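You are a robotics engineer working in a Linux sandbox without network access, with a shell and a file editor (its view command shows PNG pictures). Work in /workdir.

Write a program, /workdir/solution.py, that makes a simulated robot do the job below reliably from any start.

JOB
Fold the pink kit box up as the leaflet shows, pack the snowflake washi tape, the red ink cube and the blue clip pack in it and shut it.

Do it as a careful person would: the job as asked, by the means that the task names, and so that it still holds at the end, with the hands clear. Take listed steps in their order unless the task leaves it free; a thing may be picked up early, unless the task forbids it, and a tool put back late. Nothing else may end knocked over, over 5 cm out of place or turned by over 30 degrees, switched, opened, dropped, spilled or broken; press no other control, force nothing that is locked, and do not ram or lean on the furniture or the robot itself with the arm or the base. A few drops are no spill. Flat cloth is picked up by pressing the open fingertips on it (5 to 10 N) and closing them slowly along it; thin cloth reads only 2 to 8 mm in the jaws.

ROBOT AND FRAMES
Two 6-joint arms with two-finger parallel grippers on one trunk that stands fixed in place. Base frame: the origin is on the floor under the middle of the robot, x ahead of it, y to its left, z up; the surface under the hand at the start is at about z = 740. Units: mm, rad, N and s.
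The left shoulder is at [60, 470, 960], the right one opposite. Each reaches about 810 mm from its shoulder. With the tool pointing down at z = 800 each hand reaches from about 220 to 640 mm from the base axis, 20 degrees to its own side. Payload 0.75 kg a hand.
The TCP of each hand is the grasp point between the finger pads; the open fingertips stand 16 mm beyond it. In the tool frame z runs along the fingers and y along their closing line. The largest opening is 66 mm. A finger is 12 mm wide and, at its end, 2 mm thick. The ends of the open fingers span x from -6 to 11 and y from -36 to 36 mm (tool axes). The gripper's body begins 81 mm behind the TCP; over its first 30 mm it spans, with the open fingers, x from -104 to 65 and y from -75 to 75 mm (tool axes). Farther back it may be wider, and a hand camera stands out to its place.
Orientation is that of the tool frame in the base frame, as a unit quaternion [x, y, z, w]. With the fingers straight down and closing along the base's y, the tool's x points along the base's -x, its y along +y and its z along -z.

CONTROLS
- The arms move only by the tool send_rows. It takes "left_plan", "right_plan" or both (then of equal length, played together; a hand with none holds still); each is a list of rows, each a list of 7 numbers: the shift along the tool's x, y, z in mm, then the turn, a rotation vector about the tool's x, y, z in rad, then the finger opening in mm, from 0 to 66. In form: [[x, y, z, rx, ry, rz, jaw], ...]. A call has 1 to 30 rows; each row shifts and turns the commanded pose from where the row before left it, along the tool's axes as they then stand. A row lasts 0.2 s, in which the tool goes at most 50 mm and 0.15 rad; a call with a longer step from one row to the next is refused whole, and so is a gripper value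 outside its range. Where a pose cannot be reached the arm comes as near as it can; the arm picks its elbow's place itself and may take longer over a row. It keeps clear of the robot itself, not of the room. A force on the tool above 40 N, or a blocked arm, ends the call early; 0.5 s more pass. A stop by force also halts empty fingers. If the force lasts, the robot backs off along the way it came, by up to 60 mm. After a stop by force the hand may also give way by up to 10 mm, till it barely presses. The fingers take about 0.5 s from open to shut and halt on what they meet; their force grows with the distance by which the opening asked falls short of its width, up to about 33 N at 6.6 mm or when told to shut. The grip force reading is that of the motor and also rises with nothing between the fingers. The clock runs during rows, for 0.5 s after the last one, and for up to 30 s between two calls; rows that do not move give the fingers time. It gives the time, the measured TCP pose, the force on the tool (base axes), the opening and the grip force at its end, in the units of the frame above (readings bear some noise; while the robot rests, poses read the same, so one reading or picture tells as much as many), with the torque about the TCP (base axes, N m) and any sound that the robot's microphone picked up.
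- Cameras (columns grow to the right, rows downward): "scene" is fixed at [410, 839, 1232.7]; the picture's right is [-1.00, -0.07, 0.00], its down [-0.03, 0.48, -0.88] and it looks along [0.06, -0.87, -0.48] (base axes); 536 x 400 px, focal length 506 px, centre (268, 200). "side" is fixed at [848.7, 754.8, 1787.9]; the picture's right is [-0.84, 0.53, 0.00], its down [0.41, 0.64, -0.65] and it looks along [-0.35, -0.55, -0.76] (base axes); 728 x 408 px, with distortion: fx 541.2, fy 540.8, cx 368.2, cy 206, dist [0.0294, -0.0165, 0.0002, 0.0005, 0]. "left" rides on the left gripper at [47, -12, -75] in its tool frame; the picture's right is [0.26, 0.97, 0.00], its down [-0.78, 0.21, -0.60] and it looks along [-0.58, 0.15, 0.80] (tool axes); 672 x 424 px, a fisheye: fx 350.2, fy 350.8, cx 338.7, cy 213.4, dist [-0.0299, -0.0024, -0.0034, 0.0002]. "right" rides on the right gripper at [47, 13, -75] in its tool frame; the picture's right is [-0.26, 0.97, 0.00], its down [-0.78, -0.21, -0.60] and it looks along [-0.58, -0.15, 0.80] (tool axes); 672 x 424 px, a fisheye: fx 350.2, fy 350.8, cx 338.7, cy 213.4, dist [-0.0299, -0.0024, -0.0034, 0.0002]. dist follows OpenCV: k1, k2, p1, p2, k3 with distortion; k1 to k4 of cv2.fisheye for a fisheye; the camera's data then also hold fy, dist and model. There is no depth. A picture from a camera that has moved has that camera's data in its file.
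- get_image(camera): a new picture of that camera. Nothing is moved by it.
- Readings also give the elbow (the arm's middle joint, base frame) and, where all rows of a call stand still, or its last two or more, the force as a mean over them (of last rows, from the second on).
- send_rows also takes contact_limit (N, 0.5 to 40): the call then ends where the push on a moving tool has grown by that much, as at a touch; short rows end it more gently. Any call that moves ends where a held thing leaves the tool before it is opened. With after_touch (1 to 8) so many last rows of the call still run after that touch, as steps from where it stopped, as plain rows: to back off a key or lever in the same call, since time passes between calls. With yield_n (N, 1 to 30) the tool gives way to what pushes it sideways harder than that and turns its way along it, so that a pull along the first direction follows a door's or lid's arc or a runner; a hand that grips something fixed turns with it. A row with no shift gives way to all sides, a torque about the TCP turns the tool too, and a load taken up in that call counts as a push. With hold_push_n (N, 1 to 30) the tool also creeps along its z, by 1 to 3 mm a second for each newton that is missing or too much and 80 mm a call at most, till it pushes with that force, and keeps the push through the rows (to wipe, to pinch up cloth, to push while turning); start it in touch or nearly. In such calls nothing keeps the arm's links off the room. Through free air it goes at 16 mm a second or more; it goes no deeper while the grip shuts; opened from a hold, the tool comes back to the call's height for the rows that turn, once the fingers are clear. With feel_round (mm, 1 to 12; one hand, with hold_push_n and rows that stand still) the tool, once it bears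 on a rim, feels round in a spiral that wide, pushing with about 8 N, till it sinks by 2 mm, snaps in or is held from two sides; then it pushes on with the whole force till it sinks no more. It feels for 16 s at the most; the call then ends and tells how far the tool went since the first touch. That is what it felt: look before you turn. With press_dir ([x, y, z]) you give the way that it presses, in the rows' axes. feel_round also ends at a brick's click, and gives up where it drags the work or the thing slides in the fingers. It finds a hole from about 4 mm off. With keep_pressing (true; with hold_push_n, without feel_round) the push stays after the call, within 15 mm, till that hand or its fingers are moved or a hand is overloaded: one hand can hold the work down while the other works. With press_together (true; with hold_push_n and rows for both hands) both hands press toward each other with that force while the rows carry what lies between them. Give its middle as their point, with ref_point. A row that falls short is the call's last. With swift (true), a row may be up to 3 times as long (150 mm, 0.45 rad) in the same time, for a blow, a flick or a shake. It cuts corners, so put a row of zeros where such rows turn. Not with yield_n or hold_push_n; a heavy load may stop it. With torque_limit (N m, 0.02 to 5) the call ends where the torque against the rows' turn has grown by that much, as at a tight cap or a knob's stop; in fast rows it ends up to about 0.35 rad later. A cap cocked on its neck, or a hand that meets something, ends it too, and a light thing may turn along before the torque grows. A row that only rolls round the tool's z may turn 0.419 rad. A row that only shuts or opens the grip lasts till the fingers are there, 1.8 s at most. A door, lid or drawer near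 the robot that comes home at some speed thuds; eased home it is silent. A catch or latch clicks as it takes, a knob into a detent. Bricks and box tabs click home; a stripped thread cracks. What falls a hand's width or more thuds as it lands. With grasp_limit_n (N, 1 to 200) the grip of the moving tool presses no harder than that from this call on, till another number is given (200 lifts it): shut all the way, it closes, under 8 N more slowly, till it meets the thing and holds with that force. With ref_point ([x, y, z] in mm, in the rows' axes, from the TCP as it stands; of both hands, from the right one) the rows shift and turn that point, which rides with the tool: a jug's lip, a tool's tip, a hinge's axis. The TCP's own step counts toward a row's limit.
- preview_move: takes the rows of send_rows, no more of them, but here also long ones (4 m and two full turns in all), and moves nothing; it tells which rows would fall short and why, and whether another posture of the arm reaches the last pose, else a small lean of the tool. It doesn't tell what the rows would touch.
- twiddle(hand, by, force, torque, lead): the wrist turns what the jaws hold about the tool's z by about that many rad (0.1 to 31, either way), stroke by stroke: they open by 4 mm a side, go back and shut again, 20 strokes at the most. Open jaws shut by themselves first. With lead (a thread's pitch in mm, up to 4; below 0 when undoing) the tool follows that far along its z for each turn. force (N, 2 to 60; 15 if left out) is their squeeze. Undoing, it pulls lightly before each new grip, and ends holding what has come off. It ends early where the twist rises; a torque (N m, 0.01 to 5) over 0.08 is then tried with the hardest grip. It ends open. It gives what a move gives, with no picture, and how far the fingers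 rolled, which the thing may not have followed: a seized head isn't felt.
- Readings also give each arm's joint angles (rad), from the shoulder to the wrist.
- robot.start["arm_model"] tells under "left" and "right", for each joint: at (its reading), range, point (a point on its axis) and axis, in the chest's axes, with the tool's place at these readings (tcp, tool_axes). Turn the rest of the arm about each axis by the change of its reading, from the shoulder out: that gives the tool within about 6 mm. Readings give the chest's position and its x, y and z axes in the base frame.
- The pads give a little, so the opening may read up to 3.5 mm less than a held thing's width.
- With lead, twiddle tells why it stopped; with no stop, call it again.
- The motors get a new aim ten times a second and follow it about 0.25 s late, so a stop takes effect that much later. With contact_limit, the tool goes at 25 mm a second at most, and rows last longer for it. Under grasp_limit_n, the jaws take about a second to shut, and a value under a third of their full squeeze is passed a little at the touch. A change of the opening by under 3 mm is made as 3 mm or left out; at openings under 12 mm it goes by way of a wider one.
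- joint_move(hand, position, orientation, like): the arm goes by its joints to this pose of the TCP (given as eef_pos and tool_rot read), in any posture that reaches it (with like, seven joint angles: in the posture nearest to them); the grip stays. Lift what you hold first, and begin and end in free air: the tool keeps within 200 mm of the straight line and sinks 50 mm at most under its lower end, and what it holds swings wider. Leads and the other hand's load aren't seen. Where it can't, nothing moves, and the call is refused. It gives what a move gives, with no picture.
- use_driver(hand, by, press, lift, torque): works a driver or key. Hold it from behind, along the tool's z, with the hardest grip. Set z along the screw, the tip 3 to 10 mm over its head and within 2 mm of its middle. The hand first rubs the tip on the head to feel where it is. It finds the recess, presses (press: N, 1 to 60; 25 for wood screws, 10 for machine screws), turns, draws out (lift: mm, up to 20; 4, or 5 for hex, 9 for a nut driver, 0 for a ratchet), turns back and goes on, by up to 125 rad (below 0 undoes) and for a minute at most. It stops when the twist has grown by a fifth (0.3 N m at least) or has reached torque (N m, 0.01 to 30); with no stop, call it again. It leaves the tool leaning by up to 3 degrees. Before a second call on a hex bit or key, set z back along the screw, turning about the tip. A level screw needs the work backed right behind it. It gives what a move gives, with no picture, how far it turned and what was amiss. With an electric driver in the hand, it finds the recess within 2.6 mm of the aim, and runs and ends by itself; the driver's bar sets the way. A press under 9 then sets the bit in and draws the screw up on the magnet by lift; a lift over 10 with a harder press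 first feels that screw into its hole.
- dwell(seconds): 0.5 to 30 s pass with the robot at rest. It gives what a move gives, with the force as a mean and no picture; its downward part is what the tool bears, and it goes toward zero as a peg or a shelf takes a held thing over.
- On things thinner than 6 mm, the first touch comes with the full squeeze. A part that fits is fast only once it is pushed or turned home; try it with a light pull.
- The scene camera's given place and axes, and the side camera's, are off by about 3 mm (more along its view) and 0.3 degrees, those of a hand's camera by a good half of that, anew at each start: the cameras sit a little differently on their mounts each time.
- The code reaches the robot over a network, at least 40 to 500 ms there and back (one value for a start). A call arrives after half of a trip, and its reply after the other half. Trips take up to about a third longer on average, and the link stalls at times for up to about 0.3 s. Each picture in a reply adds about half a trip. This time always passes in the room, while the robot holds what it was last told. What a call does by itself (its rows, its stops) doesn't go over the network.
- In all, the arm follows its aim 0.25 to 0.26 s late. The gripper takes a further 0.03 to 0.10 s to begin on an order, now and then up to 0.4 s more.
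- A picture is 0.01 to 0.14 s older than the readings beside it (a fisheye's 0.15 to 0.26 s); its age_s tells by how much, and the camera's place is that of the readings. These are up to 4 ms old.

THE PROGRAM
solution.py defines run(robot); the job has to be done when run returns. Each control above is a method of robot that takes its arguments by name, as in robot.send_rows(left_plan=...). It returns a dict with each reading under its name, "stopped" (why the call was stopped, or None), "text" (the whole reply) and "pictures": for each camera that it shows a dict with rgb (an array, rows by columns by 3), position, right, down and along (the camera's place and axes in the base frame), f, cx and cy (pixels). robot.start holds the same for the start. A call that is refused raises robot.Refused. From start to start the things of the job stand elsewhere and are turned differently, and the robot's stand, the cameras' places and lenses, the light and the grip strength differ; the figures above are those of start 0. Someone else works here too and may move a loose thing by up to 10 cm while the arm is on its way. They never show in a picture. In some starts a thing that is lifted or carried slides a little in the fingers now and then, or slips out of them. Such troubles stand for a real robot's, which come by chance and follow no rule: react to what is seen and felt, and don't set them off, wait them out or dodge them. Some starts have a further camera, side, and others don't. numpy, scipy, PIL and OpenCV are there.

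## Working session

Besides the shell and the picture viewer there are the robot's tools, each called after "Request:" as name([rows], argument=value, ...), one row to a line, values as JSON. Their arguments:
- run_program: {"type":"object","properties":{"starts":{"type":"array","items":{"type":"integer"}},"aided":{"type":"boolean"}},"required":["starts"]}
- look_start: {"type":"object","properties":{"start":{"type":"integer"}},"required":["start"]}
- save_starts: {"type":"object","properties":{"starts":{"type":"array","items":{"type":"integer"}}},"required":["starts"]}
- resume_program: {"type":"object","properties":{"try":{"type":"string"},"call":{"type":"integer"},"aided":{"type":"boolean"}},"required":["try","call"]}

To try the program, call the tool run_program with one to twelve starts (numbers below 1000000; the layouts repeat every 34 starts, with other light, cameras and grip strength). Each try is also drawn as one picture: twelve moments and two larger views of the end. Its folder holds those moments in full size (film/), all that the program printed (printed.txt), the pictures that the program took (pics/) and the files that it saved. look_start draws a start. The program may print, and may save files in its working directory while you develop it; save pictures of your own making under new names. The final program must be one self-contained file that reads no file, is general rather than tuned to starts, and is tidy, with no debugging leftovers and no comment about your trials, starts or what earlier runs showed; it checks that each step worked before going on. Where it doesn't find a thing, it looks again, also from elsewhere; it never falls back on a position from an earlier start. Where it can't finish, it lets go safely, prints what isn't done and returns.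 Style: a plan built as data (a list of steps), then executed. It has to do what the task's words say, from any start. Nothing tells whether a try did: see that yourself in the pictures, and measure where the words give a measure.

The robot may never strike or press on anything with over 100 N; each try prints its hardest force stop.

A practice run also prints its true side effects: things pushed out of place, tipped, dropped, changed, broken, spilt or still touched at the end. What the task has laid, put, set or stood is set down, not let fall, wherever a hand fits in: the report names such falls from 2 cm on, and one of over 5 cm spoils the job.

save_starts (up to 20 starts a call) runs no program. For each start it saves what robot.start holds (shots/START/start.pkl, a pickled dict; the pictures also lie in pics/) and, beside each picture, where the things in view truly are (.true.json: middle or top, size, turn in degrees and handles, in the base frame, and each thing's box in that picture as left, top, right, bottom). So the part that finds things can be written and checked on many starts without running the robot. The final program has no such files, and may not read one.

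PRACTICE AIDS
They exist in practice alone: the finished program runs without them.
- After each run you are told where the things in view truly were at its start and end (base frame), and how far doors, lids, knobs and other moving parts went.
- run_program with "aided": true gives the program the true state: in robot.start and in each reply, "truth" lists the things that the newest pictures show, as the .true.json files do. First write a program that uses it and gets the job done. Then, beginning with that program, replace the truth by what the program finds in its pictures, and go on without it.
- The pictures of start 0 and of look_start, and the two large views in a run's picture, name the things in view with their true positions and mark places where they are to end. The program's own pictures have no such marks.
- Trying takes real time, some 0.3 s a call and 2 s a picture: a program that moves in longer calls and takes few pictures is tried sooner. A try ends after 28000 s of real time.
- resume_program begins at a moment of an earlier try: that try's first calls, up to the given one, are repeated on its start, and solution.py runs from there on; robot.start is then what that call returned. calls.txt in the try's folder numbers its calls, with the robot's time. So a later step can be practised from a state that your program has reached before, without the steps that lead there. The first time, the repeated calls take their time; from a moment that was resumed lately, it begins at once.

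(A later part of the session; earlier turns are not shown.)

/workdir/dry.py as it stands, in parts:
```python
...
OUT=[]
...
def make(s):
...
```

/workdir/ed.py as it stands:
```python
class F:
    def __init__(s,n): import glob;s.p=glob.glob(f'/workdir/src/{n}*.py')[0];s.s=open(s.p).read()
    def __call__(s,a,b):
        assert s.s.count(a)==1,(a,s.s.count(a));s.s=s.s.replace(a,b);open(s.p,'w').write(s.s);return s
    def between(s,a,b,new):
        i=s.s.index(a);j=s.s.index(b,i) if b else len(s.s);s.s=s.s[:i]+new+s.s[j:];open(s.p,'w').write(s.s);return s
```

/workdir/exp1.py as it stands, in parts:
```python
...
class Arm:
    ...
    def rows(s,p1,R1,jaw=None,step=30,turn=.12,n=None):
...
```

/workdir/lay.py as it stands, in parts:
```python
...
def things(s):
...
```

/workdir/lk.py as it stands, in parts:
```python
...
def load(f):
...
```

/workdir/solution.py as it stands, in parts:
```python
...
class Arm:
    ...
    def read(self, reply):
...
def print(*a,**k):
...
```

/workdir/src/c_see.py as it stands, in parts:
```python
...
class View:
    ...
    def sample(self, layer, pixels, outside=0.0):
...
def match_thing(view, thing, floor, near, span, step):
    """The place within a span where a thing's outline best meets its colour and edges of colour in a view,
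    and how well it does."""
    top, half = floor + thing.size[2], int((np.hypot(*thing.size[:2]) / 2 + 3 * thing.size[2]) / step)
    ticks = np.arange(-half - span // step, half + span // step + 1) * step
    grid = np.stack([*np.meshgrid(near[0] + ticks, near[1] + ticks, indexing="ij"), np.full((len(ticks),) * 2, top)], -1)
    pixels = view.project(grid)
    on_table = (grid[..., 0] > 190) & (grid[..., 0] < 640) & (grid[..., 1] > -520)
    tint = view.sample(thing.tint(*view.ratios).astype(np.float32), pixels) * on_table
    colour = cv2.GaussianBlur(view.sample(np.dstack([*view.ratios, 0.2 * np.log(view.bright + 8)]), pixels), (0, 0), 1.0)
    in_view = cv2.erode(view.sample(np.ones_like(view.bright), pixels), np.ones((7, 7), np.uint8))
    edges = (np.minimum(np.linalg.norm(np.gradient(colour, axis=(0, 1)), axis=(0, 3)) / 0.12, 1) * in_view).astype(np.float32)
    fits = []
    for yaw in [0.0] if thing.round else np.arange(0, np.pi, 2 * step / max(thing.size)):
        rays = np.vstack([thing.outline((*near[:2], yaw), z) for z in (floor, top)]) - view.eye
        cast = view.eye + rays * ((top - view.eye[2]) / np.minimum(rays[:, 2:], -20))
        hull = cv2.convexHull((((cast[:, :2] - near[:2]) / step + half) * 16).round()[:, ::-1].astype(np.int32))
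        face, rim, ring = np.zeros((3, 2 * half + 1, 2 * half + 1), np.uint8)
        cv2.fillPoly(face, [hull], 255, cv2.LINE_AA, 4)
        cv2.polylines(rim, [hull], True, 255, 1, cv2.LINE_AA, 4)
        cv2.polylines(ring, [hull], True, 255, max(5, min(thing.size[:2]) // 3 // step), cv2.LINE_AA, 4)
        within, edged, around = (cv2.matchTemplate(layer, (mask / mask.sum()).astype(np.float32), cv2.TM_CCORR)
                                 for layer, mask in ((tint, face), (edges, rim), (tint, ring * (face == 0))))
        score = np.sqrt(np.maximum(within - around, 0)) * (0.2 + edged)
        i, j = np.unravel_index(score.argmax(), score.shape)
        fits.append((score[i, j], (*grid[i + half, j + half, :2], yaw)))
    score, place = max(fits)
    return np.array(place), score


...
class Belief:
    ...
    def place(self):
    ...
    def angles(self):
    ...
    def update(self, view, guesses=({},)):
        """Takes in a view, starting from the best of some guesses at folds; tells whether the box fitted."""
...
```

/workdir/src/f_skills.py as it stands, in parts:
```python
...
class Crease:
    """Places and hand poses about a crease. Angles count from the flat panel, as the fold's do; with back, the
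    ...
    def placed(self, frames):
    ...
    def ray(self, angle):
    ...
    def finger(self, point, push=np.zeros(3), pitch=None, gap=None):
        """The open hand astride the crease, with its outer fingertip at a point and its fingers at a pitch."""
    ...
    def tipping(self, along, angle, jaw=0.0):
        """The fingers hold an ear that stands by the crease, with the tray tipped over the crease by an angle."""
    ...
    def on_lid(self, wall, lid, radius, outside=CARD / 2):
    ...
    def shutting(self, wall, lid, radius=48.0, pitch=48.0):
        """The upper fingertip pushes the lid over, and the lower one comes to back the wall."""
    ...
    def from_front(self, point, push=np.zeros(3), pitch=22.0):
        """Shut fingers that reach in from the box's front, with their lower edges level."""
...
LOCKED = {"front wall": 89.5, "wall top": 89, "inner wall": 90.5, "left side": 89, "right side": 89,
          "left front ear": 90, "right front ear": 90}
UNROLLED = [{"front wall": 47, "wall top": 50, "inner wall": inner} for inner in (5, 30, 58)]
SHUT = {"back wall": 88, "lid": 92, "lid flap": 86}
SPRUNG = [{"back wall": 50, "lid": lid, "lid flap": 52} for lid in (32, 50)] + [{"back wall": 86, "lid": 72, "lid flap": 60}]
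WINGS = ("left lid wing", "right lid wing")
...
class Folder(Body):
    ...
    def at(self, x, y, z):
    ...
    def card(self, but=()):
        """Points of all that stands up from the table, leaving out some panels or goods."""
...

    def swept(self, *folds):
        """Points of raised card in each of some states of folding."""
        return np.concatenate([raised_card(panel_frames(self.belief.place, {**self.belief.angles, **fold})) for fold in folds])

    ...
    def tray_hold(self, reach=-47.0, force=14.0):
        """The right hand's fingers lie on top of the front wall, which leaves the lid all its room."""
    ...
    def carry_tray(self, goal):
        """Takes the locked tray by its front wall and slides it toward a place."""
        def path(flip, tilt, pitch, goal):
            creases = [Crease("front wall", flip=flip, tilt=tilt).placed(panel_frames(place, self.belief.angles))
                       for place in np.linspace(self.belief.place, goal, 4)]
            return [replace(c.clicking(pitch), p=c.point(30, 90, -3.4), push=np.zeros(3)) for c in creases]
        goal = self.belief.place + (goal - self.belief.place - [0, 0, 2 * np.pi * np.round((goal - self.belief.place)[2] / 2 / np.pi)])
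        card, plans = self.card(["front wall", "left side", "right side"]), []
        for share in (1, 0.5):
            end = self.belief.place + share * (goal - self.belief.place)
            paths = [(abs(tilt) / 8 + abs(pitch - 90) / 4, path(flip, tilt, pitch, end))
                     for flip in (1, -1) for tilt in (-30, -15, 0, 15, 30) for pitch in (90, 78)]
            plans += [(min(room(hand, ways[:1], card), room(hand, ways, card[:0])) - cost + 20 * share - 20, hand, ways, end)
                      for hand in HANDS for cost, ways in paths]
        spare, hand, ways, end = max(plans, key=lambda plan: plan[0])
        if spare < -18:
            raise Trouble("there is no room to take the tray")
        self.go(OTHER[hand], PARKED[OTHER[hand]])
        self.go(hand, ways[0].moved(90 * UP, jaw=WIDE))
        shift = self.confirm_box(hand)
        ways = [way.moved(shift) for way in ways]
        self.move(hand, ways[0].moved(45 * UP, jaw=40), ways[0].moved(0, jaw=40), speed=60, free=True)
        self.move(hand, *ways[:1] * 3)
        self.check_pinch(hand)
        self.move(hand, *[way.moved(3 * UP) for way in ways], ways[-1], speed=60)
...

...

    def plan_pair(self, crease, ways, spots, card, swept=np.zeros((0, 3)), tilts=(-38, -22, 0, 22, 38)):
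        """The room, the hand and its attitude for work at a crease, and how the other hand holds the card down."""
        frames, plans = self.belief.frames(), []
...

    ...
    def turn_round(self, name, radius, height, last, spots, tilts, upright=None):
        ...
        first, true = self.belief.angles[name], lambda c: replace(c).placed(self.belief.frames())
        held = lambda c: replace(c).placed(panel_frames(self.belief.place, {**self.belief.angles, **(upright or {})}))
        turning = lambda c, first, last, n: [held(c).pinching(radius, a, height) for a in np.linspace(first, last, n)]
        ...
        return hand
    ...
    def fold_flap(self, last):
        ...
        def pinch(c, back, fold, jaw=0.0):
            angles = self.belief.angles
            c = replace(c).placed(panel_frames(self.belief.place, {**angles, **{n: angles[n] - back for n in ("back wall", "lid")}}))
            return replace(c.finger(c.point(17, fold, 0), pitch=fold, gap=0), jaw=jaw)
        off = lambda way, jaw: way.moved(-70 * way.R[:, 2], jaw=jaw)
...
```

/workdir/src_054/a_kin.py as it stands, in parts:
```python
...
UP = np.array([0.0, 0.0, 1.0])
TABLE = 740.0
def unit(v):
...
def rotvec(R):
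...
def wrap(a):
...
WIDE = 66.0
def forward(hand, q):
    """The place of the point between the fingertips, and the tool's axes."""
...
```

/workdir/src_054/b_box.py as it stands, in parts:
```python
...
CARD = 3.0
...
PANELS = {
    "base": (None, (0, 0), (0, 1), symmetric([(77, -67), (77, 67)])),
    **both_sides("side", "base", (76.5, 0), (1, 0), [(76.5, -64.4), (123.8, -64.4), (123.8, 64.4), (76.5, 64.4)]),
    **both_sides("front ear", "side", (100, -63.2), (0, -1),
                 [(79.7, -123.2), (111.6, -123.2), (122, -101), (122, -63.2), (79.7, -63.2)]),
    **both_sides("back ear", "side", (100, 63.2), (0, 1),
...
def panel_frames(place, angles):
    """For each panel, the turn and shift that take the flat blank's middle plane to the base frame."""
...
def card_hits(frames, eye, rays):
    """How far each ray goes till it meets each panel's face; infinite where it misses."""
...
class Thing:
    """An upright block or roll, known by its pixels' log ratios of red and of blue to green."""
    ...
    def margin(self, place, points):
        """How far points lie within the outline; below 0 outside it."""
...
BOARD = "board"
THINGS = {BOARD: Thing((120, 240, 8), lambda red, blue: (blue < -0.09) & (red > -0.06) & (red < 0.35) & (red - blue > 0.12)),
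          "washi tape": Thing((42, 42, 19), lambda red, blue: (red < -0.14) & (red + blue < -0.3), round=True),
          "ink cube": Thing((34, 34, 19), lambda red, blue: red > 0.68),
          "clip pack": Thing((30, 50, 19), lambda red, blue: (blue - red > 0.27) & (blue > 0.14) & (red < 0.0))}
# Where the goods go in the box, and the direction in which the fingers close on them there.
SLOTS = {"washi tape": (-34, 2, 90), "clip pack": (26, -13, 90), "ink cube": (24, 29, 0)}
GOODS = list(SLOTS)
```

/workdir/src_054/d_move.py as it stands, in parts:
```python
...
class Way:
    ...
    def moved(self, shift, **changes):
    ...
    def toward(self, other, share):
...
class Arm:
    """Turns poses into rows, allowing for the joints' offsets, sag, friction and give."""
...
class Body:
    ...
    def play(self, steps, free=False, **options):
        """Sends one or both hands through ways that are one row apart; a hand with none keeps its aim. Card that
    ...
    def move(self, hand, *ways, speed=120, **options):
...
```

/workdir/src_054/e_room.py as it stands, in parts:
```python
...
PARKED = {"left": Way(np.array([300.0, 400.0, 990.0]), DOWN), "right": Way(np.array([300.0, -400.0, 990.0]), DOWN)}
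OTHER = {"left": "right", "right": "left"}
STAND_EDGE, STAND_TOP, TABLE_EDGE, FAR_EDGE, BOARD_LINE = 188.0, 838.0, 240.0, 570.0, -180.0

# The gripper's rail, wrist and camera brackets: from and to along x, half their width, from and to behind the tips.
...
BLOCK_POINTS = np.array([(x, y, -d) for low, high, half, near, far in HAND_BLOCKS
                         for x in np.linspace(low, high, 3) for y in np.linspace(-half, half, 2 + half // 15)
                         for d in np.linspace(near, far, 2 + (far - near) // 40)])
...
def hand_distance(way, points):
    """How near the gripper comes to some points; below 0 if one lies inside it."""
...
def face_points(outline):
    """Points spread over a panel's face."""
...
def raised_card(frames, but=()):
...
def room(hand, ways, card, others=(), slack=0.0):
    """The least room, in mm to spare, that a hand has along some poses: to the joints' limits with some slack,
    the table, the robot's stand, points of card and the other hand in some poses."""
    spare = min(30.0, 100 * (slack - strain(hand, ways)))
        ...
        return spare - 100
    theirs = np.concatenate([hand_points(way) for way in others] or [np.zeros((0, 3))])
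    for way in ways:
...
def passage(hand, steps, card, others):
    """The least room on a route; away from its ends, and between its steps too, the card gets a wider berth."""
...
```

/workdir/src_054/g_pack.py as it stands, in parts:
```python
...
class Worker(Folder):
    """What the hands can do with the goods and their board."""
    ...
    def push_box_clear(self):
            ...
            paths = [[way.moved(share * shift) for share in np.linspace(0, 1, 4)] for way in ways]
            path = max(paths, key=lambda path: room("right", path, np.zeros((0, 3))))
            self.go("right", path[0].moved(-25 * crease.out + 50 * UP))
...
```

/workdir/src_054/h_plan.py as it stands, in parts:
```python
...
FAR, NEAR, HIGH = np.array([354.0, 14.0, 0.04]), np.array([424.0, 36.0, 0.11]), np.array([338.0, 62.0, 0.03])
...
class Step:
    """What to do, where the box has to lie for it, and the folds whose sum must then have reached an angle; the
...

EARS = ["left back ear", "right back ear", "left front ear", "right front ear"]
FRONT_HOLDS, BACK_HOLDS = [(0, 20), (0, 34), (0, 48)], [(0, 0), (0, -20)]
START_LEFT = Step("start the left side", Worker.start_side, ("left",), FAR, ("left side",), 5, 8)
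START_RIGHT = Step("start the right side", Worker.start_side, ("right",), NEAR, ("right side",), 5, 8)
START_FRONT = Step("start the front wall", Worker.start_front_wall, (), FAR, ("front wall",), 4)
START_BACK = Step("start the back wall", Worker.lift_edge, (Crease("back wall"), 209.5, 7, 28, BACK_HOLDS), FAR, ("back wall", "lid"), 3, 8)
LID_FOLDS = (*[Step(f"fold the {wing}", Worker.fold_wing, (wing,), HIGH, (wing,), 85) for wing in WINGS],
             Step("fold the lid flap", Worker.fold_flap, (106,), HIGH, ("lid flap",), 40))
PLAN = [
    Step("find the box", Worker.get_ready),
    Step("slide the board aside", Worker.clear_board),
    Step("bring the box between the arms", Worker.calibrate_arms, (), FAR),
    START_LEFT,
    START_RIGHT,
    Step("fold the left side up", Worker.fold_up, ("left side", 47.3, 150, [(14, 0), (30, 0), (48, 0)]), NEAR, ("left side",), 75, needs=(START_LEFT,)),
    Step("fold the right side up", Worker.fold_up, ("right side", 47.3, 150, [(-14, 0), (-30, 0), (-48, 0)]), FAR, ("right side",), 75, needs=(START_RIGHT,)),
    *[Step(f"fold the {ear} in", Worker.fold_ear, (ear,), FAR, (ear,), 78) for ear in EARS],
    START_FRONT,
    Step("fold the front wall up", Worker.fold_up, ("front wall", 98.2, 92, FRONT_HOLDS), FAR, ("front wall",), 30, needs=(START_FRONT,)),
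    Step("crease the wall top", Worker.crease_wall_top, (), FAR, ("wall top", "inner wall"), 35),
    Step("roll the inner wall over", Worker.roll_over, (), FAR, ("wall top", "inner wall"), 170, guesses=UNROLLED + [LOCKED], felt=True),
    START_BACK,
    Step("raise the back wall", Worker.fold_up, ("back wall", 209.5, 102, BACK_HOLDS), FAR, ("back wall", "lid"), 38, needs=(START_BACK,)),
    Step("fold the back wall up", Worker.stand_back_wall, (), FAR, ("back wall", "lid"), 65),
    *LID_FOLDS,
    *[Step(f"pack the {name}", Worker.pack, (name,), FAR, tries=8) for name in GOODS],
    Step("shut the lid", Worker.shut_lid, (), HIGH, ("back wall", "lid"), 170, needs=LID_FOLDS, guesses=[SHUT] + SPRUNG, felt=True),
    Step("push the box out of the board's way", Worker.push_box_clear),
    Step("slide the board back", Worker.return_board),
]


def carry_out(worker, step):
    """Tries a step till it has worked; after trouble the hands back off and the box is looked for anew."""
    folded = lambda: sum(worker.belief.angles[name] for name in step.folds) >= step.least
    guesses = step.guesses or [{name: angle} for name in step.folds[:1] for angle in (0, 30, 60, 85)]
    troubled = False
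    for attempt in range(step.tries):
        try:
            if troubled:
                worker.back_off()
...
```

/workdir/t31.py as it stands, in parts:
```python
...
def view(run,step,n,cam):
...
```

```bash
cd /workdir; python - <<'P'
import re,glob
for p in glob.glob('src/*.py'):
    L=open(p).read().split('\n')
    L=[l+'  #dev' if re.search(r"print\('   |self\.surprise =|self\.quality =",l) and not l.endswith('#dev') else l for l in L]
    open(p,'w').write('\n'.join(L))
P
cat > build.sh <<'E'
#!/bin/bash
cd /workdir; python - "$@" <<'P'
import sys,glob
parts=[open(f).read().rstrip()+'\n' for f in sorted(glob.glob('src/*.py'))]
s='\n\n'.join(parts)
if len(sys.argv)==1: s='\n'.join(l for l in s.split('\n') if not l.endswith('#dev'))
s+=''.join('\n'+open(f).read() for f in sys.argv[1:])
open('solution.py','w').write(s);compile(s,'solution.py','exec');print(len(s.split('\n')),'lines')
P
E
grep -n "#dev" src/*.py; awk 'length>120{print FILENAME":"FNR": "length}' src/*.py | wc -l; awk 'length>120{print FILENAME":"FNR":"$0}' src/*.py; python -m pyflakes --version; python -m pycodestyle --version
```

```text
src/c_see.py:278:        self.surprise = (x - mean) @ prior @ (x - mean)  #dev
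src/c_see.py:296:        self.quality = good, clear  #dev
src/d_move.py:131:            print('   re-anchor', self.known, misses * 1000, p1 - p0)  #dev
src/f_skills.py:210:        if best[0] < 0: print('   go: tight', best[0])  #dev
src/f_skills.py:469:        print('   plan', round(spare), hand, crease and (crease.name, crease.flip, crease.tilt))  #dev
src/f_skills.py:549:        print('   plan', round(spare), crease.flip, crease.tilt, along)  #dev
src/g_pack.py:42:        self.quality = score  #dev
src/g_pack.py:179:        print('   plan', round(spare), np.round(plan, 1))  #dev
53
src/b_box.py:107:    seen, within, beyond = (card_hits(frames, eye, unit(p + shift - eye)).min(0) for shift in (-0.5 * out, -2 * across, 3.5 * across))
src/b_box.py:108:    keep = (seen > distance - 2.5) & np.where(rim, np.isfinite(within) & (beyond > distance + 4), (abs(facing) > 0.12) & np.isinf(beyond))
src/b_box.py:133:THINGS = {BOARD: Thing((120, 240, 8), lambda red, blue: (blue < -0.09) & (red > -0.06) & (red < 0.35) & (red - blue > 0.12)),
src/c_see.py:109:    """The place within reach of a point, and the one of some states of folding, that best cover the pink in the views."""
src/c_see.py:139:    grid = np.stack([*np.meshgrid(near[0] + ticks, near[1] + ticks, indexing="ij"), np.full((len(ticks),) * 2, top)], -1)
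src/c_see.py:143:    colour = cv2.GaussianBlur(view.sample(np.dstack([*view.ratios, 0.2 * np.log(view.bright + 8)]), pixels), (0, 0), 1.0)
src/c_see.py:145:    edges = (np.minimum(np.linalg.norm(np.gradient(colour, axis=(0, 1)), axis=(0, 3)) / 0.12, 1) * in_view).astype(np.float32)
src/d_move.py:129:        (p0, R0), (p1, R1), misses = forward(self.hand, expected), forward(self.hand, self.q_command), self.q_command - expected
src/d_move.py:166:        ways = {hand: (steps.get(hand, []) + [steps.get(hand, [arm.aim])[-1]] * count)[:count] for hand, arm in self.arms.items()}
src/d_move.py:170:                rows.append((i, {hand: part[k] if k < len(part) else [0.0] * 6 + part[-1][6:] for hand, part in parts.items()}))
src/d_move.py:173:            reply = self.robot.send_rows(**{f"{hand}_plan": [row[hand] for _, row in call] for hand in HANDS}, **options)
src/e_room.py:9:HAND_BLOCKS = np.array([(-30, 18, 75, 97, 121), (-40, 32, 36, 97, 250), (-108, -30, 22, 91, 156), (20, 55, 22, 80, 105)])
src/e_room.py:36:    grid = np.stack(np.meshgrid(*(np.arange(low + 6, high, 12) for low, high in zip(a.min(0), a.max(0)))), -1).reshape(-1, 2)
src/e_room.py:41:CARD_POINTS = {name: np.vstack([EDGE_POINT[EDGE_PANEL == i], face_points(PANELS[name][3])]) for i, name in enumerate(PANELS)}
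src/e_room.py:46:    return np.concatenate([CARD_POINTS[name] @ R.T + t for name, (R, t) in frames.items() if not set(but) & set(lineage(name))])
src/e_room.py:64:        spare = min(spare, z[:len(BLOCK_POINTS)].min() - TABLE - 12, np.maximum(x - STAND_EDGE, z - STAND_TOP).min() - 4,
src/e_room.py:65:                    (FAR_EDGE + 0.45 * (z - TABLE) - x).min(), 2 * hand_distance(way, card) - 6, hand_distance(way, theirs) - 12)
src/f_skills.py:52:        angles = np.r_[np.arange(low, high, np.degrees(1.8 / length)), np.arange(high, last - 1, np.degrees(3.5 / length + 0.03)), last]
src/f_skills.py:55:            push = np.interp(a, (0, 90), (50, 150)) / length * self.ray(a + 90) - np.interp(a, (35, 60), (force, 0)) * self.ray(a)
src/f_skills.py:101:        pitch = max(pitch, np.degrees(np.arcsin((CARD / 2 - (point - self.origin) @ self.out) / gap)) if lid > 44 else 0)
src/f_skills.py:109:        return [self.shutting(*key) for a, b in zip(keys, keys[1:]) for key in np.linspace(a, b, 7)[:-1]] + [self.shutting(*keys[-1])]
src/f_skills.py:118:        return self.from_front(self.on_lid(90, lid, 122.8, 0) + radius * self.ray(over) + 3 * self.ray(over - 90), 3 * self.ray(over + 90))
src/f_skills.py:125:SPRUNG = [{"back wall": 50, "lid": lid, "lid flap": 52} for lid in (32, 50)] + [{"back wall": 86, "lid": 72, "lid flap": 60}]
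src/f_skills.py:189:        return TABLE + THINGS[BOARD].size[2] * (BOARD in self.things and THINGS[BOARD].margin(self.things[BOARD], place) > 0)
src/f_skills.py:193:        return np.concatenate([raised_card(panel_frames(self.belief.place, {**self.belief.angles, **fold})) for fold in folds])
src/f_skills.py:207:            best = max(best, (min(passage(hand, [start] + steps, card, others), low, 3), steps), key=lambda pair: pair[0])
src/f_skills.py:222:        """Sets the fingertips on a surface, follows it if it lies higher or lower than was thought, and tells by how much."""
src/f_skills.py:239:        self.move(hand, way.moved(0), way.moved(8 * UP), way.moved(height * UP - 3 * UP), way.moved(height * UP), free=True)
src/f_skills.py:319:        score = lambda way, lean: min(room(hand, [way], card, others), 12) - lean / 10 - np.linalg.norm(rotvec(now.R.T @ way.R))
src/f_skills.py:353:            miss = np.hypot(np.linalg.norm(places[-1, :, :2] - goal[:2], axis=1), 500 * wrap(places[-1, :, 2] - goal[2]))
src/f_skills.py:384:        goal = self.belief.place + (goal - self.belief.place - [0, 0, 2 * np.pi * np.round((goal - self.belief.place)[2] / 2 / np.pi)])
src/f_skills.py:390:            plans += [(min(room(hand, ways[:1], card), room(hand, ways, card[:0])) - cost + 20 * share - 20, hand, ways, end)
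src/f_skills.py:461:        options = [(room(hand, ways(c), card) - abs(c.tilt) / 8, hand, c) for hand in (HANDS if spots else ["left"]) for c in creases]
src/f_skills.py:464:                plans.append((room(hand, ways(c), card, [self.tray_hold()]) - abs(c.tilt) / 8, hand, c, self.tray_hold()))
src/f_skills.py:466:                rest, hold = self.best_hold(OTHER[hand], [self.at(x, y, CARD) for x, y in spots], 20, np.vstack([card, swept]), ways(c))
src/f_skills.py:542:        """Starts the front wall's fold: the tray is held by an ear and tipped over the wall, which lies on the table."""
src/f_skills.py:544:        ways = lambda c, along: [c.tipping(along, 0, WIDE).moved(100 * UP)] + [c.tipping(along, a) for a in np.linspace(0, 46, 10)]
src/f_skills.py:547:        spare, crease, along = max(((room("right", ways(c, along), card) - abs(c.tilt) / 4, c, along) for c, along in options),
src/f_skills.py:601:        ways = lambda c: [off(astride(replace(c, tilt=c.tilt / 2)), 75, WIDE), off(astride(c), 30, 32)] + turning(c, first, last, 7)
src/f_skills.py:642:            c = replace(c).placed(panel_frames(self.belief.place, {**angles, **{n: angles[n] - back for n in ("back wall", "lid")}}))
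src/f_skills.py:658:        self.move(hand, pinch(crease, back, 0.8 * last), eased, eased.moved(0, jaw=40), eased.moved(0, jaw=40), raised, speed=60)
src/f_skills.py:672:        hand, crease, hold = self.plan_pair(Crease("front wall"), lambda c: [near(c)] + ways(c), [(0, 92), (0, 135)], self.card(["front wall"]))
src/f_skills.py:718:        hand, crease, hold = self.plan_pair(Crease("back wall"), lambda c: [ready(c)] + ways(c)[::3] + [c.shutting(91, 88).moved(5 * UP)], (), self.card(["back wall"]), tilts=(0,))
src/f_skills.py:756:        self.play({"right": tuck, "left": [crease.shutting(91, 62).toward(backing(62), share) for share in np.linspace(0, 1, 18)]})
src/g_pack.py:97:        free = np.min([-THINGS[name].margin(self.things[name], spots) for name in riding] + [np.full(len(spots), 28)], 0)
src/g_pack.py:126:            ways = [replace(crease.from_front(self.at(0, -72, 24), pitch=pitch), jaw=WIDE) for pitch in (34, 42, 52, 62)]
src/h_plan.py:28:START_BACK = Step("start the back wall", Worker.lift_edge, (Crease("back wall"), 209.5, 7, 28, BACK_HOLDS), FAR, ("back wall", "lid"), 3, 8)
src/h_plan.py:37:    Step("fold the left side up", Worker.fold_up, ("left side", 47.3, 150, [(14, 0), (30, 0), (48, 0)]), NEAR, ("left side",), 75, needs=(START_LEFT,)),
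src/h_plan.py:38:    Step("fold the right side up", Worker.fold_up, ("right side", 47.3, 150, [(-14, 0), (-30, 0), (-48, 0)]), FAR, ("right side",), 75, needs=(START_RIGHT,)),
src/h_plan.py:41:    Step("fold the front wall up", Worker.fold_up, ("front wall", 98.2, 92, FRONT_HOLDS), FAR, ("front wall",), 30, needs=(START_FRONT,)),
src/h_plan.py:43:    Step("roll the inner wall over", Worker.roll_over, (), FAR, ("wall top", "inner wall"), 170, guesses=UNROLLED + [LOCKED], felt=True),
src/h_plan.py:45:    Step("raise the back wall", Worker.fold_up, ("back wall", 209.5, 102, BACK_HOLDS), FAR, ("back wall", "lid"), 38, needs=(START_BACK,)),
src/h_plan.py:49:    Step("shut the lid", Worker.shut_lid, (), HIGH, ("back wall", "lid"), 170, needs=LID_FOLDS, guesses=[SHUT] + SPRUNG, felt=True),
python3.13: No module named pyflakes
python3.13: No module named pycodestyle
```

```bash
cd /workdir; cp -r src src_055pre; cat off.py; cat > dryhash.py <<'E'
import dry,hashlib,sys,numpy as np
from dry import *
H=[None];_r=Arm.rows_to
def rows_to(a,w):
    r=_r(a,w);H[0].update(np.round(r,4).tobytes());return r
Arm.rows_to=rows_to
for s in map(int,sys.argv[1:]):
    H[0]=hashlib.md5();b=make(s);ok=all(carry_out(b,st) for st in PLAN);print(s,ok,b.rows,H[0].hexdigest(),flush=True)
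E
(python dryhash.py 0 5 > h1.txt &  python dryhash.py 9 21 > h2.txt; wait); cat h1.txt h2.txt
```

```text
"offline helpers"
import glob,pickle,json,sys,time
for f in sorted(glob.glob('/workdir/src/*.py')): exec(compile(open(f).read(),f,'exec'))
from PIL import Image
np.set_printoptions(precision=2,suppress=True,linewidth=200)
FLAT={n:0. for n in HINGES}
def draw(v,frames,span=4):
    im=v.rgb.copy();i,p,_,_=visible_edges(frames,v.eye)
    for u in v.project(p):
        if abs(u).max()<2000: cv2.circle(im,tuple((u*8).astype(int)),7,(0,0,255),-1,cv2.LINE_AA,3)
    i,p,m,g,n=v.card_edges(frames,span)
    for u,mm in zip(v.project(p),m): cv2.circle(im,tuple((u*8).astype(int)),8,(0,200,0) if abs(mm)<1.5 else (255,120,0),-1,cv2.LINE_AA,3)
    return im
def sheet(ims,n=2,f='v/a.png',scale=1):
    h=max(i.shape[0] for i in ims);w=max(i.shape[1] for i in ims)
    ims=[np.pad(i,((0,h-i.shape[0]),(0,w-i.shape[1]),(0,0))) for i in ims];ims+=[ims[0]*0]*(-len(ims)%n)
    im=np.vstack([np.hstack(ims[i:i+n]) for i in range(0,len(ims),n)])
    Image.fromarray(cv2.resize(im,None,fx=scale,fy=scale,interpolation=cv2.INTER_AREA)).save(f)
def shot(s): return pickle.load(open(f'/workdir/shots/{s}/start.pkl','rb'))
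def mounts_of(st):
    M={}
    for h in HANDS:
        v=View(h,st['pictures'][h]);R=Rotation.from_quat(st[h+'_tool_rot']).as_matrix();p=np.array(st[h+'_eef_pos'])+R@TIPS
        M[h]=(R.T@(v.eye-p),R.T@v.axes)
    return M
def truth(s):
    T={}
    for f in glob.glob(f'/workdir/shots/{s}/pics/*.true.json')+glob.glob(f'/workdir/shots/{s}/*.true.json'):
        d=json.load(open(f))
        for t in (d if isinstance(d,list) else d.get('things',d)): T[t['name']]=t
    return T
0 True 3921 a1965ff31fb770e52d7a04784c4f5255
5 True 3842 ec44314a38af41d8da4848042162059c
9 True 3958 8ebca0a35643bb33b3f1957523a542a0
21 True 3916 d80d575b60a0f5344741bab36e4239bd
```

```bash
cd /workdir; python - <<'P'
from ed import F
b=F('b_')
b('''    seen, within, beyond = (card_hits(frames, eye, unit(p + shift - eye)).min(0) for shift in (-0.5 * out, -2 * across, 3.5 * across))
    keep = (seen > distance - 2.5) & np.where(rim, np.isfinite(within) & (beyond > distance + 4), (abs(facing) > 0.12) & np.isinf(beyond))
''','''    seen, within, beyond = (card_hits(frames, eye, unit(p + shift - eye)).min(0)
                            for shift in (-0.5 * out, -2 * across, 3.5 * across))
    stands_out = np.where(rim, np.isfinite(within) & (beyond > distance + 4), (abs(facing) > 0.12) & np.isinf(beyond))
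    keep = (seen > distance - 2.5) & stands_out
''')
b.between('THINGS = {BOARD','# Where the goods go','''THINGS = {
    BOARD: Thing((120, 240, 8), lambda red, blue: (blue < -0.09) & (red > -0.06) & (red < 0.35) & (red - blue > 0.12)),
    "washi tape": Thing((42, 42, 19), lambda red, blue: (red < -0.14) & (red + blue < -0.3), round=True),
    "ink cube": Thing((34, 34, 19), lambda red, blue: red > 0.68),
    "clip pack": Thing((30, 50, 19), lambda red, blue: (blue - red > 0.27) & (blue > 0.14) & (red < 0.0)),
}
''')
c=F('c_')
c('''"""The place within reach of a point, and the one of some states of folding, that best cover the pink in the views."""''','''"""The place within reach of a point, and the state of folding, that best cover the pink in some views."""''')
c('''    grid = np.stack([*np.meshgrid(near[0] + ticks, near[1] + ticks, indexing="ij"), np.full((len(ticks),) * 2, top)], -1)
''','''    x, y = np.meshgrid(near[0] + ticks, near[1] + ticks, indexing="ij")
    grid = np.stack([x, y, np.full(x.shape, top)], -1)
''')
c('''(grid[..., 0] > 190) & (grid[..., 0] < 640) & (grid[..., 1] > -520)''','''(x > 190) & (x < 640) & (y > -520)''')
c('''    colour = cv2.GaussianBlur(view.sample(np.dstack([*view.ratios, 0.2 * np.log(view.bright + 8)]), pixels), (0, 0), 1.0)
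''','''    colour = view.sample(np.dstack([*view.ratios, 0.2 * np.log(view.bright + 8)]), pixels)
    contrast = np.linalg.norm(np.gradient(cv2.GaussianBlur(colour, (0, 0), 1.0), axis=(0, 1)), axis=(0, 3))
''')
c('''np.minimum(np.linalg.norm(np.gradient(colour, axis=(0, 1)), axis=(0, 3)) / 0.12, 1)''','''np.minimum(contrast / 0.12, 1)''')
d=F('d_')
d('''        (p0, R0), (p1, R1), misses = forward(self.hand, expected), forward(self.hand, self.q_command), self.q_command - expected
''','''        misses = self.q_command - expected
        (p0, R0), (p1, R1) = forward(self.hand, expected), forward(self.hand, self.q_command)
''')
d('''        ways = {hand: (steps.get(hand, []) + [steps.get(hand, [arm.aim])[-1]] * count)[:count] for hand, arm in self.arms.items()}
''','''        ways = {hand: steps.get(hand, [arm.aim]) for hand, arm in self.arms.items()}
        ways = {hand: own + own[-1:] * (count - len(own)) for hand, own in ways.items()}
''')
d('''                rows.append((i, {hand: part[k] if k < len(part) else [0.0] * 6 + part[-1][6:] for hand, part in parts.items()}))
''','''                rows.append((i, {hand: part[k] if k < len(part) else [0.0] * 6 + part[-1][6:]
                                 for hand, part in parts.items()}))
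''')
d('''            reply = self.robot.send_rows(**{f"{hand}_plan": [row[hand] for _, row in call] for hand in HANDS}, **options)
''','''            plans = {f"{hand}_plan": [row[hand] for _, row in call] for hand in HANDS}
            reply = self.robot.send_rows(**plans, **options)
''')
e=F('e_')
e('''(-40, 32, 36, 97, 250), (-108''','''(-40, 32, 36, 97, 250),
                        (-108''')
e('''    grid = np.stack(np.meshgrid(*(np.arange(low + 6, high, 12) for low, high in zip(a.min(0), a.max(0)))), -1).reshape(-1, 2)
''','''    ticks = [np.arange(low + 6, high, 12) for low, high in zip(a.min(0), a.max(0))]
    grid = np.stack(np.meshgrid(*ticks), -1).reshape(-1, 2)
''')
e('''face_points(PANELS[name][3])]) for i, name''','''face_points(PANELS[name][3])])
               for i, name''')
e('''frames.items() if not set(but)''','''frames.items()
                           if not set(but)''')
e('''        spare = min(spare, z[:len(BLOCK_POINTS)].min() - TABLE - 12, np.maximum(x - STAND_EDGE, z - STAND_TOP).min() - 4,
                    (FAR_EDGE + 0.45 * (z - TABLE) - x).min(), 2 * hand_distance(way, card) - 6, hand_distance(way, theirs) - 12)
''','''        spare = min(spare, z[:len(BLOCK_POINTS)].min() - TABLE - 12,
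                    np.maximum(x - STAND_EDGE, z - STAND_TOP).min() - 4, (FAR_EDGE + 0.45 * (z - TABLE) - x).min(),
                    2 * hand_distance(way, card) - 6, hand_distance(way, theirs) - 12)
''')
e('''    the table, the robot's stand, points of card and the other hand in some poses."""''','''    the table, the robot's stand, the leaflet's easel, points of card and the other hand in some poses."""''')
f=F('f_')
f('''np.degrees(1.8 / length)), np.arange(high''','''np.degrees(1.8 / length)),
                       np.arange(high''')
f('''            push = np.interp(a, (0, 90), (50, 150)) / length * self.ray(a + 90) - np.interp(a, (35, 60), (force, 0)) * self.ray(a)
            ways.append(self.finger(point, push))
''','''            onward, inward = np.interp(a, (0, 90), (50, 150)) / length, np.interp(a, (35, 60), (force, 0))
            ways.append(self.finger(point, onward * self.ray(a + 90) - inward * self.ray(a)))
''')
f('''        pitch = max(pitch, np.degrees(np.arcsin((CARD / 2 - (point - self.origin) @ self.out) / gap)) if lid > 44 else 0)
''','''        if lid > 44:
            pitch = max(pitch, np.degrees(np.arcsin((CARD / 2 - (point - self.origin) @ self.out) / gap)))
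''')
f('''        return [self.shutting(*key) for a, b in zip(keys, keys[1:]) for key in np.linspace(a, b, 7)[:-1]] + [self.shutting(*keys[-1])]
''','''        between = [key for a, b in zip(keys, keys[1:]) for key in np.linspace(a, b, 7)[:-1]]
        return [self.shutting(*key) for key in between + [keys[-1]]]
''')
f('''        return self.from_front(self.on_lid(90, lid, 122.8, 0) + radius * self.ray(over) + 3 * self.ray(over - 90), 3 * self.ray(over + 90))
''','''        point = self.on_lid(90, lid, 122.8, 0) + radius * self.ray(over) + 3 * self.ray(over - 90)
        return self.from_front(point, 3 * self.ray(over + 90))
''')
f('''SPRUNG = [{"back wall": 50, "lid": lid, "lid flap": 52} for lid in (32, 50)] + [{"back wall": 86, "lid": 72, "lid flap": 60}]
''','''SPRUNG = [dict(zip(SHUT, angles)) for angles in ((50, 32, 52), (50, 50, 52), (86, 72, 60))]
''')
f('''        return TABLE + THINGS[BOARD].size[2] * (BOARD in self.things and THINGS[BOARD].margin(self.things[BOARD], place) > 0)
''','''        on_board = BOARD in self.things and THINGS[BOARD].margin(self.things[BOARD], place) > 0
        return TABLE + THINGS[BOARD].size[2] * on_board
''')
f('''        return np.concatenate([raised_card(panel_frames(self.belief.place, {**self.belief.angles, **fold})) for fold in folds])
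''','''        return np.concatenate([raised_card(self.frames_with(fold)) for fold in folds])
''')
f('''    def swept(self, *folds):
''','''    def frames_with(self, folds):
        return panel_frames(self.belief.place, {**self.belief.angles, **folds})

    def swept(self, *folds):
''')
f('''            best = max(best, (min(passage(hand, [start] + steps, card, others), low, 3), steps), key=lambda pair: pair[0])
''','''            spare = min(passage(hand, [start] + steps, card, others), low, 3)
            best = max(best, (spare, steps), key=lambda pair: pair[0])
''')
f('''"""Sets the fingertips on a surface, follows it if it lies higher or lower than was thought, and tells by how much."""''','''"""Sets the fingertips on a surface, and tells how much higher it lies than was thought."""''')
f('''        self.move(hand, way.moved(0), way.moved(8 * UP), way.moved(height * UP - 3 * UP), way.moved(height * UP), free=True)
''','''        self.move(hand, *[way.moved(z * UP) for z in (0, 8, height - 3, height)], free=True)
''')
f('''        score = lambda way, lean: min(room(hand, [way], card, others), 12) - lean / 10 - np.linalg.norm(rotvec(now.R.T @ way.R))
''','''        effort = lambda way: np.linalg.norm(rotvec(now.R.T @ way.R))
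        score = lambda way, lean: min(room(hand, [way], card, others), 12) - lean / 10 - effort(way)
''')
f('''            miss = np.hypot(np.linalg.norm(places[-1, :, :2] - goal[:2], axis=1), 500 * wrap(places[-1, :, 2] - goal[2]))
''','''            off = places[-1] - goal
            miss = np.hypot(np.linalg.norm(off[:, :2], axis=1), 500 * wrap(off[:, 2]))
''')
f('''        goal = self.belief.place + (goal - self.belief.place - [0, 0, 2 * np.pi * np.round((goal - self.belief.place)[2] / 2 / np.pi)])
''','''        change = np.r_[(goal - self.belief.place)[:2], wrap((goal - self.belief.place)[2])]
''')
f('''            end = self.belief.place + share * (goal - self.belief.place)
''','''            end = self.belief.place + share * change
''')
f('''            plans += [(min(room(hand, ways[:1], card), room(hand, ways, card[:0])) - cost + 20 * share - 20, hand, ways, end)
                      for hand in HANDS for cost, ways in paths]
''','''            plans += [(min(room(hand, ways[:1], card), room(hand, ways, NOTHING)) - cost + 20 * share - 20,
                       hand, ways, end) for hand in HANDS for cost, ways in paths]
''')
f('''swept=np.zeros((0, 3))''','''swept=NOTHING''')
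f('''        options = [(room(hand, ways(c), card) - abs(c.tilt) / 8, hand, c) for hand in (HANDS if spots else ["left"]) for c in creases]
''','''        options = [(room(hand, ways(c), card) - abs(c.tilt) / 8, hand, c)
                   for hand in (HANDS if spots else ["left"]) for c in creases]
        points = [self.at(x, y, CARD) for x, y in spots]
''')
f('''                plans.append((room(hand, ways(c), card, [self.tray_hold()]) - abs(c.tilt) / 8, hand, c, self.tray_hold()))
''','''                hold = self.tray_hold()
                plans.append((room(hand, ways(c), card, [hold]) - abs(c.tilt) / 8, hand, c, hold))
''')
f('''[self.at(x, y, CARD) for x, y in spots], 20,''','''points, 20,''')
f('''"""The room, the hand and its attitude for work at a crease, and how the other hand holds the card down."""''','''"""The hand and its attitude for work at a crease, and how the other hand holds the box down: at one of some
        spots of flat card or, with none given, on the front wall."""''')
f('''"""Starts the front wall's fold: the tray is held by an ear and tipped over the wall, which lies on the table."""''','''"""Starts the front wall's fold: the tray is held by an ear and tipped over the wall, which lies flat."""''')
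f('''        ways = lambda c, along: [c.tipping(along, 0, WIDE).moved(100 * UP)] + [c.tipping(along, a) for a in np.linspace(0, 46, 10)]
''','''        ways = lambda c, along: [c.tipping(along, 0, WIDE).moved(100 * UP),
                                 *[c.tipping(along, a) for a in np.linspace(0, 46, 10)]]
''')
f('''        spare, crease, along = max(((room("right", ways(c, along), card) - abs(c.tilt) / 4, c, along) for c, along in options),
                                   key=lambda plan: plan[0])
        print('   plan', round(spare), crease.flip, crease.tilt, along)  #dev
''','''        crease, along = max(options, key=lambda option: room("right", ways(*option), card) - abs(option[0].tilt) / 4)
''')
f('''replace(c).placed(panel_frames(self.belief.place, {**self.belief.angles, **(upright or {})}))''','''replace(c).placed(self.frames_with(upright or {}))''')
f('''off(astride(c), 30, 32)] + turning(c, first, last, 7)
''','''off(astride(c), 30, 32),
                          *turning(c, first, last, 7)]
''')
f('''            angles = self.belief.angles
            c = replace(c).placed(panel_frames(self.belief.place, {**angles, **{n: angles[n] - back for n in ("back wall", "lid")}}))
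''','''            c = replace(c).placed(self.frames_with({n: self.belief.angles[n] - back for n in ("back wall", "lid")}))
''')
f('''eased, eased.moved(0, jaw=40), eased.moved(0, jaw=40), raised''','''eased, *[eased.moved(0, jaw=40)] * 2, raised''')
f('''lambda c: [near(c)] + ways(c), [(0, 92), (0, 135)], self.card(["front wall"]))''','''lambda c: [near(c)] + ways(c),
                                            [(0, 92), (0, 135)], self.card(["front wall"]))''')
f('''        hand, crease, hold = self.plan_pair(Crease("back wall"), lambda c: [ready(c)] + ways(c)[::3] + [c.shutting(91, 88).moved(5 * UP)], (), self.card(["back wall"]), tilts=(0,))
''','''        poses = lambda c: [ready(c)] + ways(c)[::3] + [c.shutting(91, 88).moved(5 * UP)]
        hand, crease, hold = self.plan_pair(Crease("back wall"), poses, (), self.card(["back wall"]), tilts=(0,))
''')
f('''        self.play({"right": tuck, "left": [crease.shutting(91, 62).toward(backing(62), share) for share in np.linspace(0, 1, 18)]})
''','''        bearing = [crease.shutting(91, 62).toward(backing(62), share) for share in np.linspace(0, 1, 18)]
        self.play({"right": tuck, "left": bearing})
''')
e=F('e_')
e('''OTHER = {"left": "right", "right": "left"}
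''','''OTHER = {"left": "right", "right": "left"}
NOTHING = np.zeros((0, 3))
''')
e('''or [np.zeros((0, 3))])''','''or [NOTHING])''')
g=F('g_')
g('''room("right", path, np.zeros((0, 3)))''','''room("right", path, NOTHING)''')
g('''        free = np.min([-THINGS[name].margin(self.things[name], spots) for name in riding] + [np.full(len(spots), 28)], 0)
''','''        gaps = [-THINGS[name].margin(self.things[name], spots) for name in riding]
        free = np.min(gaps + [np.full(len(spots), 28)], 0)
''')
g('''jaw=WIDE) for pitch in (34, 42, 52, 62)]''','''jaw=WIDE)
                    for pitch in (34, 42, 52, 62)]''')
h=F('h_')
h.between('EARS = [','def carry_out','''EARS = ["left back ear", "right back ear", "left front ear", "right front ear"]
TOP, BACK = ("wall top", "inner wall"), ("back wall", "lid")
# Spots of the base on which one hand may hold the blank down while the other folds a wall.
LEFT_HOLDS, RIGHT_HOLDS = [(14, 0), (30, 0), (48, 0)], [(-14, 0), (-30, 0), (-48, 0)]
FRONT_HOLDS, BACK_HOLDS = [(0, 20), (0, 34), (0, 48)], [(0, 0), (0, -20)]

START_LEFT = Step("start the left side", Worker.start_side, ("left",), FAR, ("left side",), 5, tries=8)
START_RIGHT = Step("start the right side", Worker.start_side, ("right",), NEAR, ("right side",), 5, tries=8)
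START_FRONT = Step("start the front wall", Worker.start_front_wall, (), FAR, ("front wall",), 4)
START_BACK = Step("start the back wall", Worker.lift_edge, (Crease("back wall"), 209.5, 7, 28, BACK_HOLDS),
                  FAR, BACK, 3, tries=8)
LID_FOLDS = (*[Step(f"fold the {wing}", Worker.fold_wing, (wing,), HIGH, (wing,), 85) for wing in WINGS],
             Step("fold the lid flap", Worker.fold_flap, (106,), HIGH, ("lid flap",), 40))

PLAN = [
    Step("find the box", Worker.get_ready),
    Step("slide the board aside", Worker.clear_board),
    Step("bring the box between the arms", Worker.calibrate_arms, (), FAR),
    START_LEFT,
    START_RIGHT,
    Step("fold the left side up", Worker.fold_up, ("left side", 47.3, 150, LEFT_HOLDS),
         NEAR, ("left side",), 75, needs=(START_LEFT,)),
    Step("fold the right side up", Worker.fold_up, ("right side", 47.3, 150, RIGHT_HOLDS),
         FAR, ("right side",), 75, needs=(START_RIGHT,)),
    *[Step(f"fold the {ear} in", Worker.fold_ear, (ear,), FAR, (ear,), 78) for ear in EARS],
    START_FRONT,
    Step("fold the front wall up", Worker.fold_up, ("front wall", 98.2, 92, FRONT_HOLDS),
         FAR, ("front wall",), 30, needs=(START_FRONT,)),
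    Step("crease the wall top", Worker.crease_wall_top, (), FAR, TOP, 35),
    Step("roll the inner wall over", Worker.roll_over, (), FAR, TOP, 170, guesses=UNROLLED + [LOCKED], felt=True),
    START_BACK,
    Step("raise the back wall", Worker.fold_up, ("back wall", 209.5, 102, BACK_HOLDS),
         FAR, BACK, 38, needs=(START_BACK,)),
    Step("fold the back wall up", Worker.stand_back_wall, (), FAR, BACK, 65),
    *LID_FOLDS,
    *[Step(f"pack the {name}", Worker.pack, (name,), FAR, tries=8) for name in GOODS],
    Step("shut the lid", Worker.shut_lid, (), HIGH, BACK, 170, needs=LID_FOLDS, guesses=[SHUT] + SPRUNG, felt=True),
    Step("push the box out of the board's way", Worker.push_box_clear),
    Step("slide the board back", Worker.return_board),
]


''')
P
awk 'length>120{print FILENAME":"FNR":"$0}' src/*.py; (python dryhash.py 0 5 > h3.txt &  python dryhash.py 9 21 > h4.txt; wait); cat h1.txt h2.txt h3.txt h4.txt
```

```text
0 True 3921 a1965ff31fb770e52d7a04784c4f5255
5 True 3842 ec44314a38af41d8da4848042162059c
9 True 3958 8ebca0a35643bb33b3f1957523a542a0
21 True 3916 d80d575b60a0f5344741bab36e4239bd
0 True 3946 7fe91d5c01967621b1435960c296ed6c
5 True 3842 6274e00a0aa143b9bc4cf36194dba029
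9 True 3958 16004304c3fe0d3cd97c8e03761812bc
21 True 3916 aa848797badcbdcb2039567a43994f34
```

```bash
cd /workdir; sed -i "s#glob.glob('/workdir/src/\*.py')#glob.glob('/workdir/'+__import__('os').environ.get('SRC','src')+'/*.py')#" off.py; cat > dryhash.py <<'E'
import dry,hashlib,sys,os,pickle,numpy as np
from dry import *
H=[];_r=Arm.rows_to;ST=[0]
def rows_to(a,w):
    r=_r(a,w);H.append((ST[0],a.hand,np.r_[w.p,w.R.ravel(),w.jaw,w.push]));return r
Arm.rows_to=rows_to
for s in map(int,sys.argv[1:]):
    H.clear();b=make(s)
    for ST[0],st in enumerate(PLAN): carry_out(b,st)
    pickle.dump(H,open(f"/tmp/rows_{os.environ.get('SRC','src')}_{s}.pkl",'wb'))
E
(SRC=src_055pre python dryhash.py 0 5 9 & python dryhash.py 0 5 9; wait); python - <<'P'
import pickle,numpy as np
for s in (0,5,9):
    A,B=(pickle.load(open(f'/tmp/rows_{n}_{s}.pkl','rb')) for n in('src_055pre','src'))
    for st in range(27):
        a,b=([r[2] for r in X if r[0]==st] for X in(A,B))
        if len(a)!=len(b): print(s,st,'len',len(a),len(b))
        elif a and abs(np.array(a)-b).max()>1e-6: print(s,st,abs(np.array(a)-b).max())
P
```

```text
0 22 len 88 90
0 23 len 85 108
```

```bash
cd /workdir; cat > /tmp/t.py <<'E'
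import sys;sys.path.insert(0,'/workdir')
import os;os.environ['LIM']='999'
from dry import *
b=make(0)
for i,st in enumerate(PLAN[:24]):
    OUT.clear();carry_out(b,st)
    if i>20: print(i,OUT,repr(b.belief.place.tolist()))
E
(SRC=src_055pre python /tmp/t.py >/tmp/a.txt & python /tmp/t.py > /tmp/b.txt; wait); cat /tmp/a.txt /tmp/b.txt
```

```text
21 ['plan 19 [ 1. 66.  1.  0.]'] [354.0, 14.0, 0.04]
22 ['plan 15 [ 3.1 56.   1.   0. ]'] [354.0, 14.0, 0.04]
23 ['plan 11 [ 3.1 60.   1.  14. ]'] [354.0, 14.0, 0.04]
21 ['plan 19 [ 1. 66.  1.  0.]'] [354.0, 14.0, 0.04000000000000013]
22 ['plan 15 [ 0. 56. -1.  0.]'] [354.0, 14.0, 0.04000000000000013]
23 ['plan 11 [ 3.1 60.   1.  14. ]'] [354.0, 14.0, 0.04000000000000013]
```

```bash
cd /workdir; python - <<'P'
from ed import F
a=F('a_')
a('''"""Folds the pink kit box as its leaflet shows, packs the three goods and shuts the lid."""
''','''"""Folds the pink kit box as its leaflet shows, packs the three goods and shuts the lid.

A model of the blank, panel by panel, is fitted to the pink edges in the pictures. The fit gives the box's place, the
angle of each fold and the errors of the arms, so it both guides each step and shows whether the step has worked.
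The steps stand in PLAN at the end of the file. Lengths are in mm, folds in degrees, places and joints in rad.
"""
''')
h=F('h_')
h('''        except Trouble as trouble:
            print(f"While taking''','''        except (Trouble, robot.Refused) as trouble:
            print(f"While taking''')
h('''except (Trouble, worker.robot.Refused) as trouble''','''except (Trouble, np.linalg.LinAlgError, worker.robot.Refused) as trouble''')
P
./build.sh; grep -n "#dev\|print(" solution.py; awk 'length>120' solution.py | wc -l; rm -rf src_055; cp -r src src_055; python - <<'P'
import ast,re
s=open('/workdir/solution.py').read();t=ast.parse(s)
names=[n.name for n in ast.walk(t) if isinstance(n,(ast.FunctionDef,ast.ClassDef))]+[x.id for n in t.body if isinstance(n,ast.Assign) for tg in n.targets for x in ast.walk(tg) if isinstance(x,ast.Name)]
print([n for n in names if len(re.findall(r'\b'+n+r'\b',s))<2])
P
```

```text
2078 lines
2062:            print(f"While trying to {step.what}: {trouble}")
2076:            print(f"While taking the hands away: {trouble}")
2077:    print("Not done: " + "; ".join(step.what for step in left) if left else "The box is folded, packed and shut.")
0
[]
```

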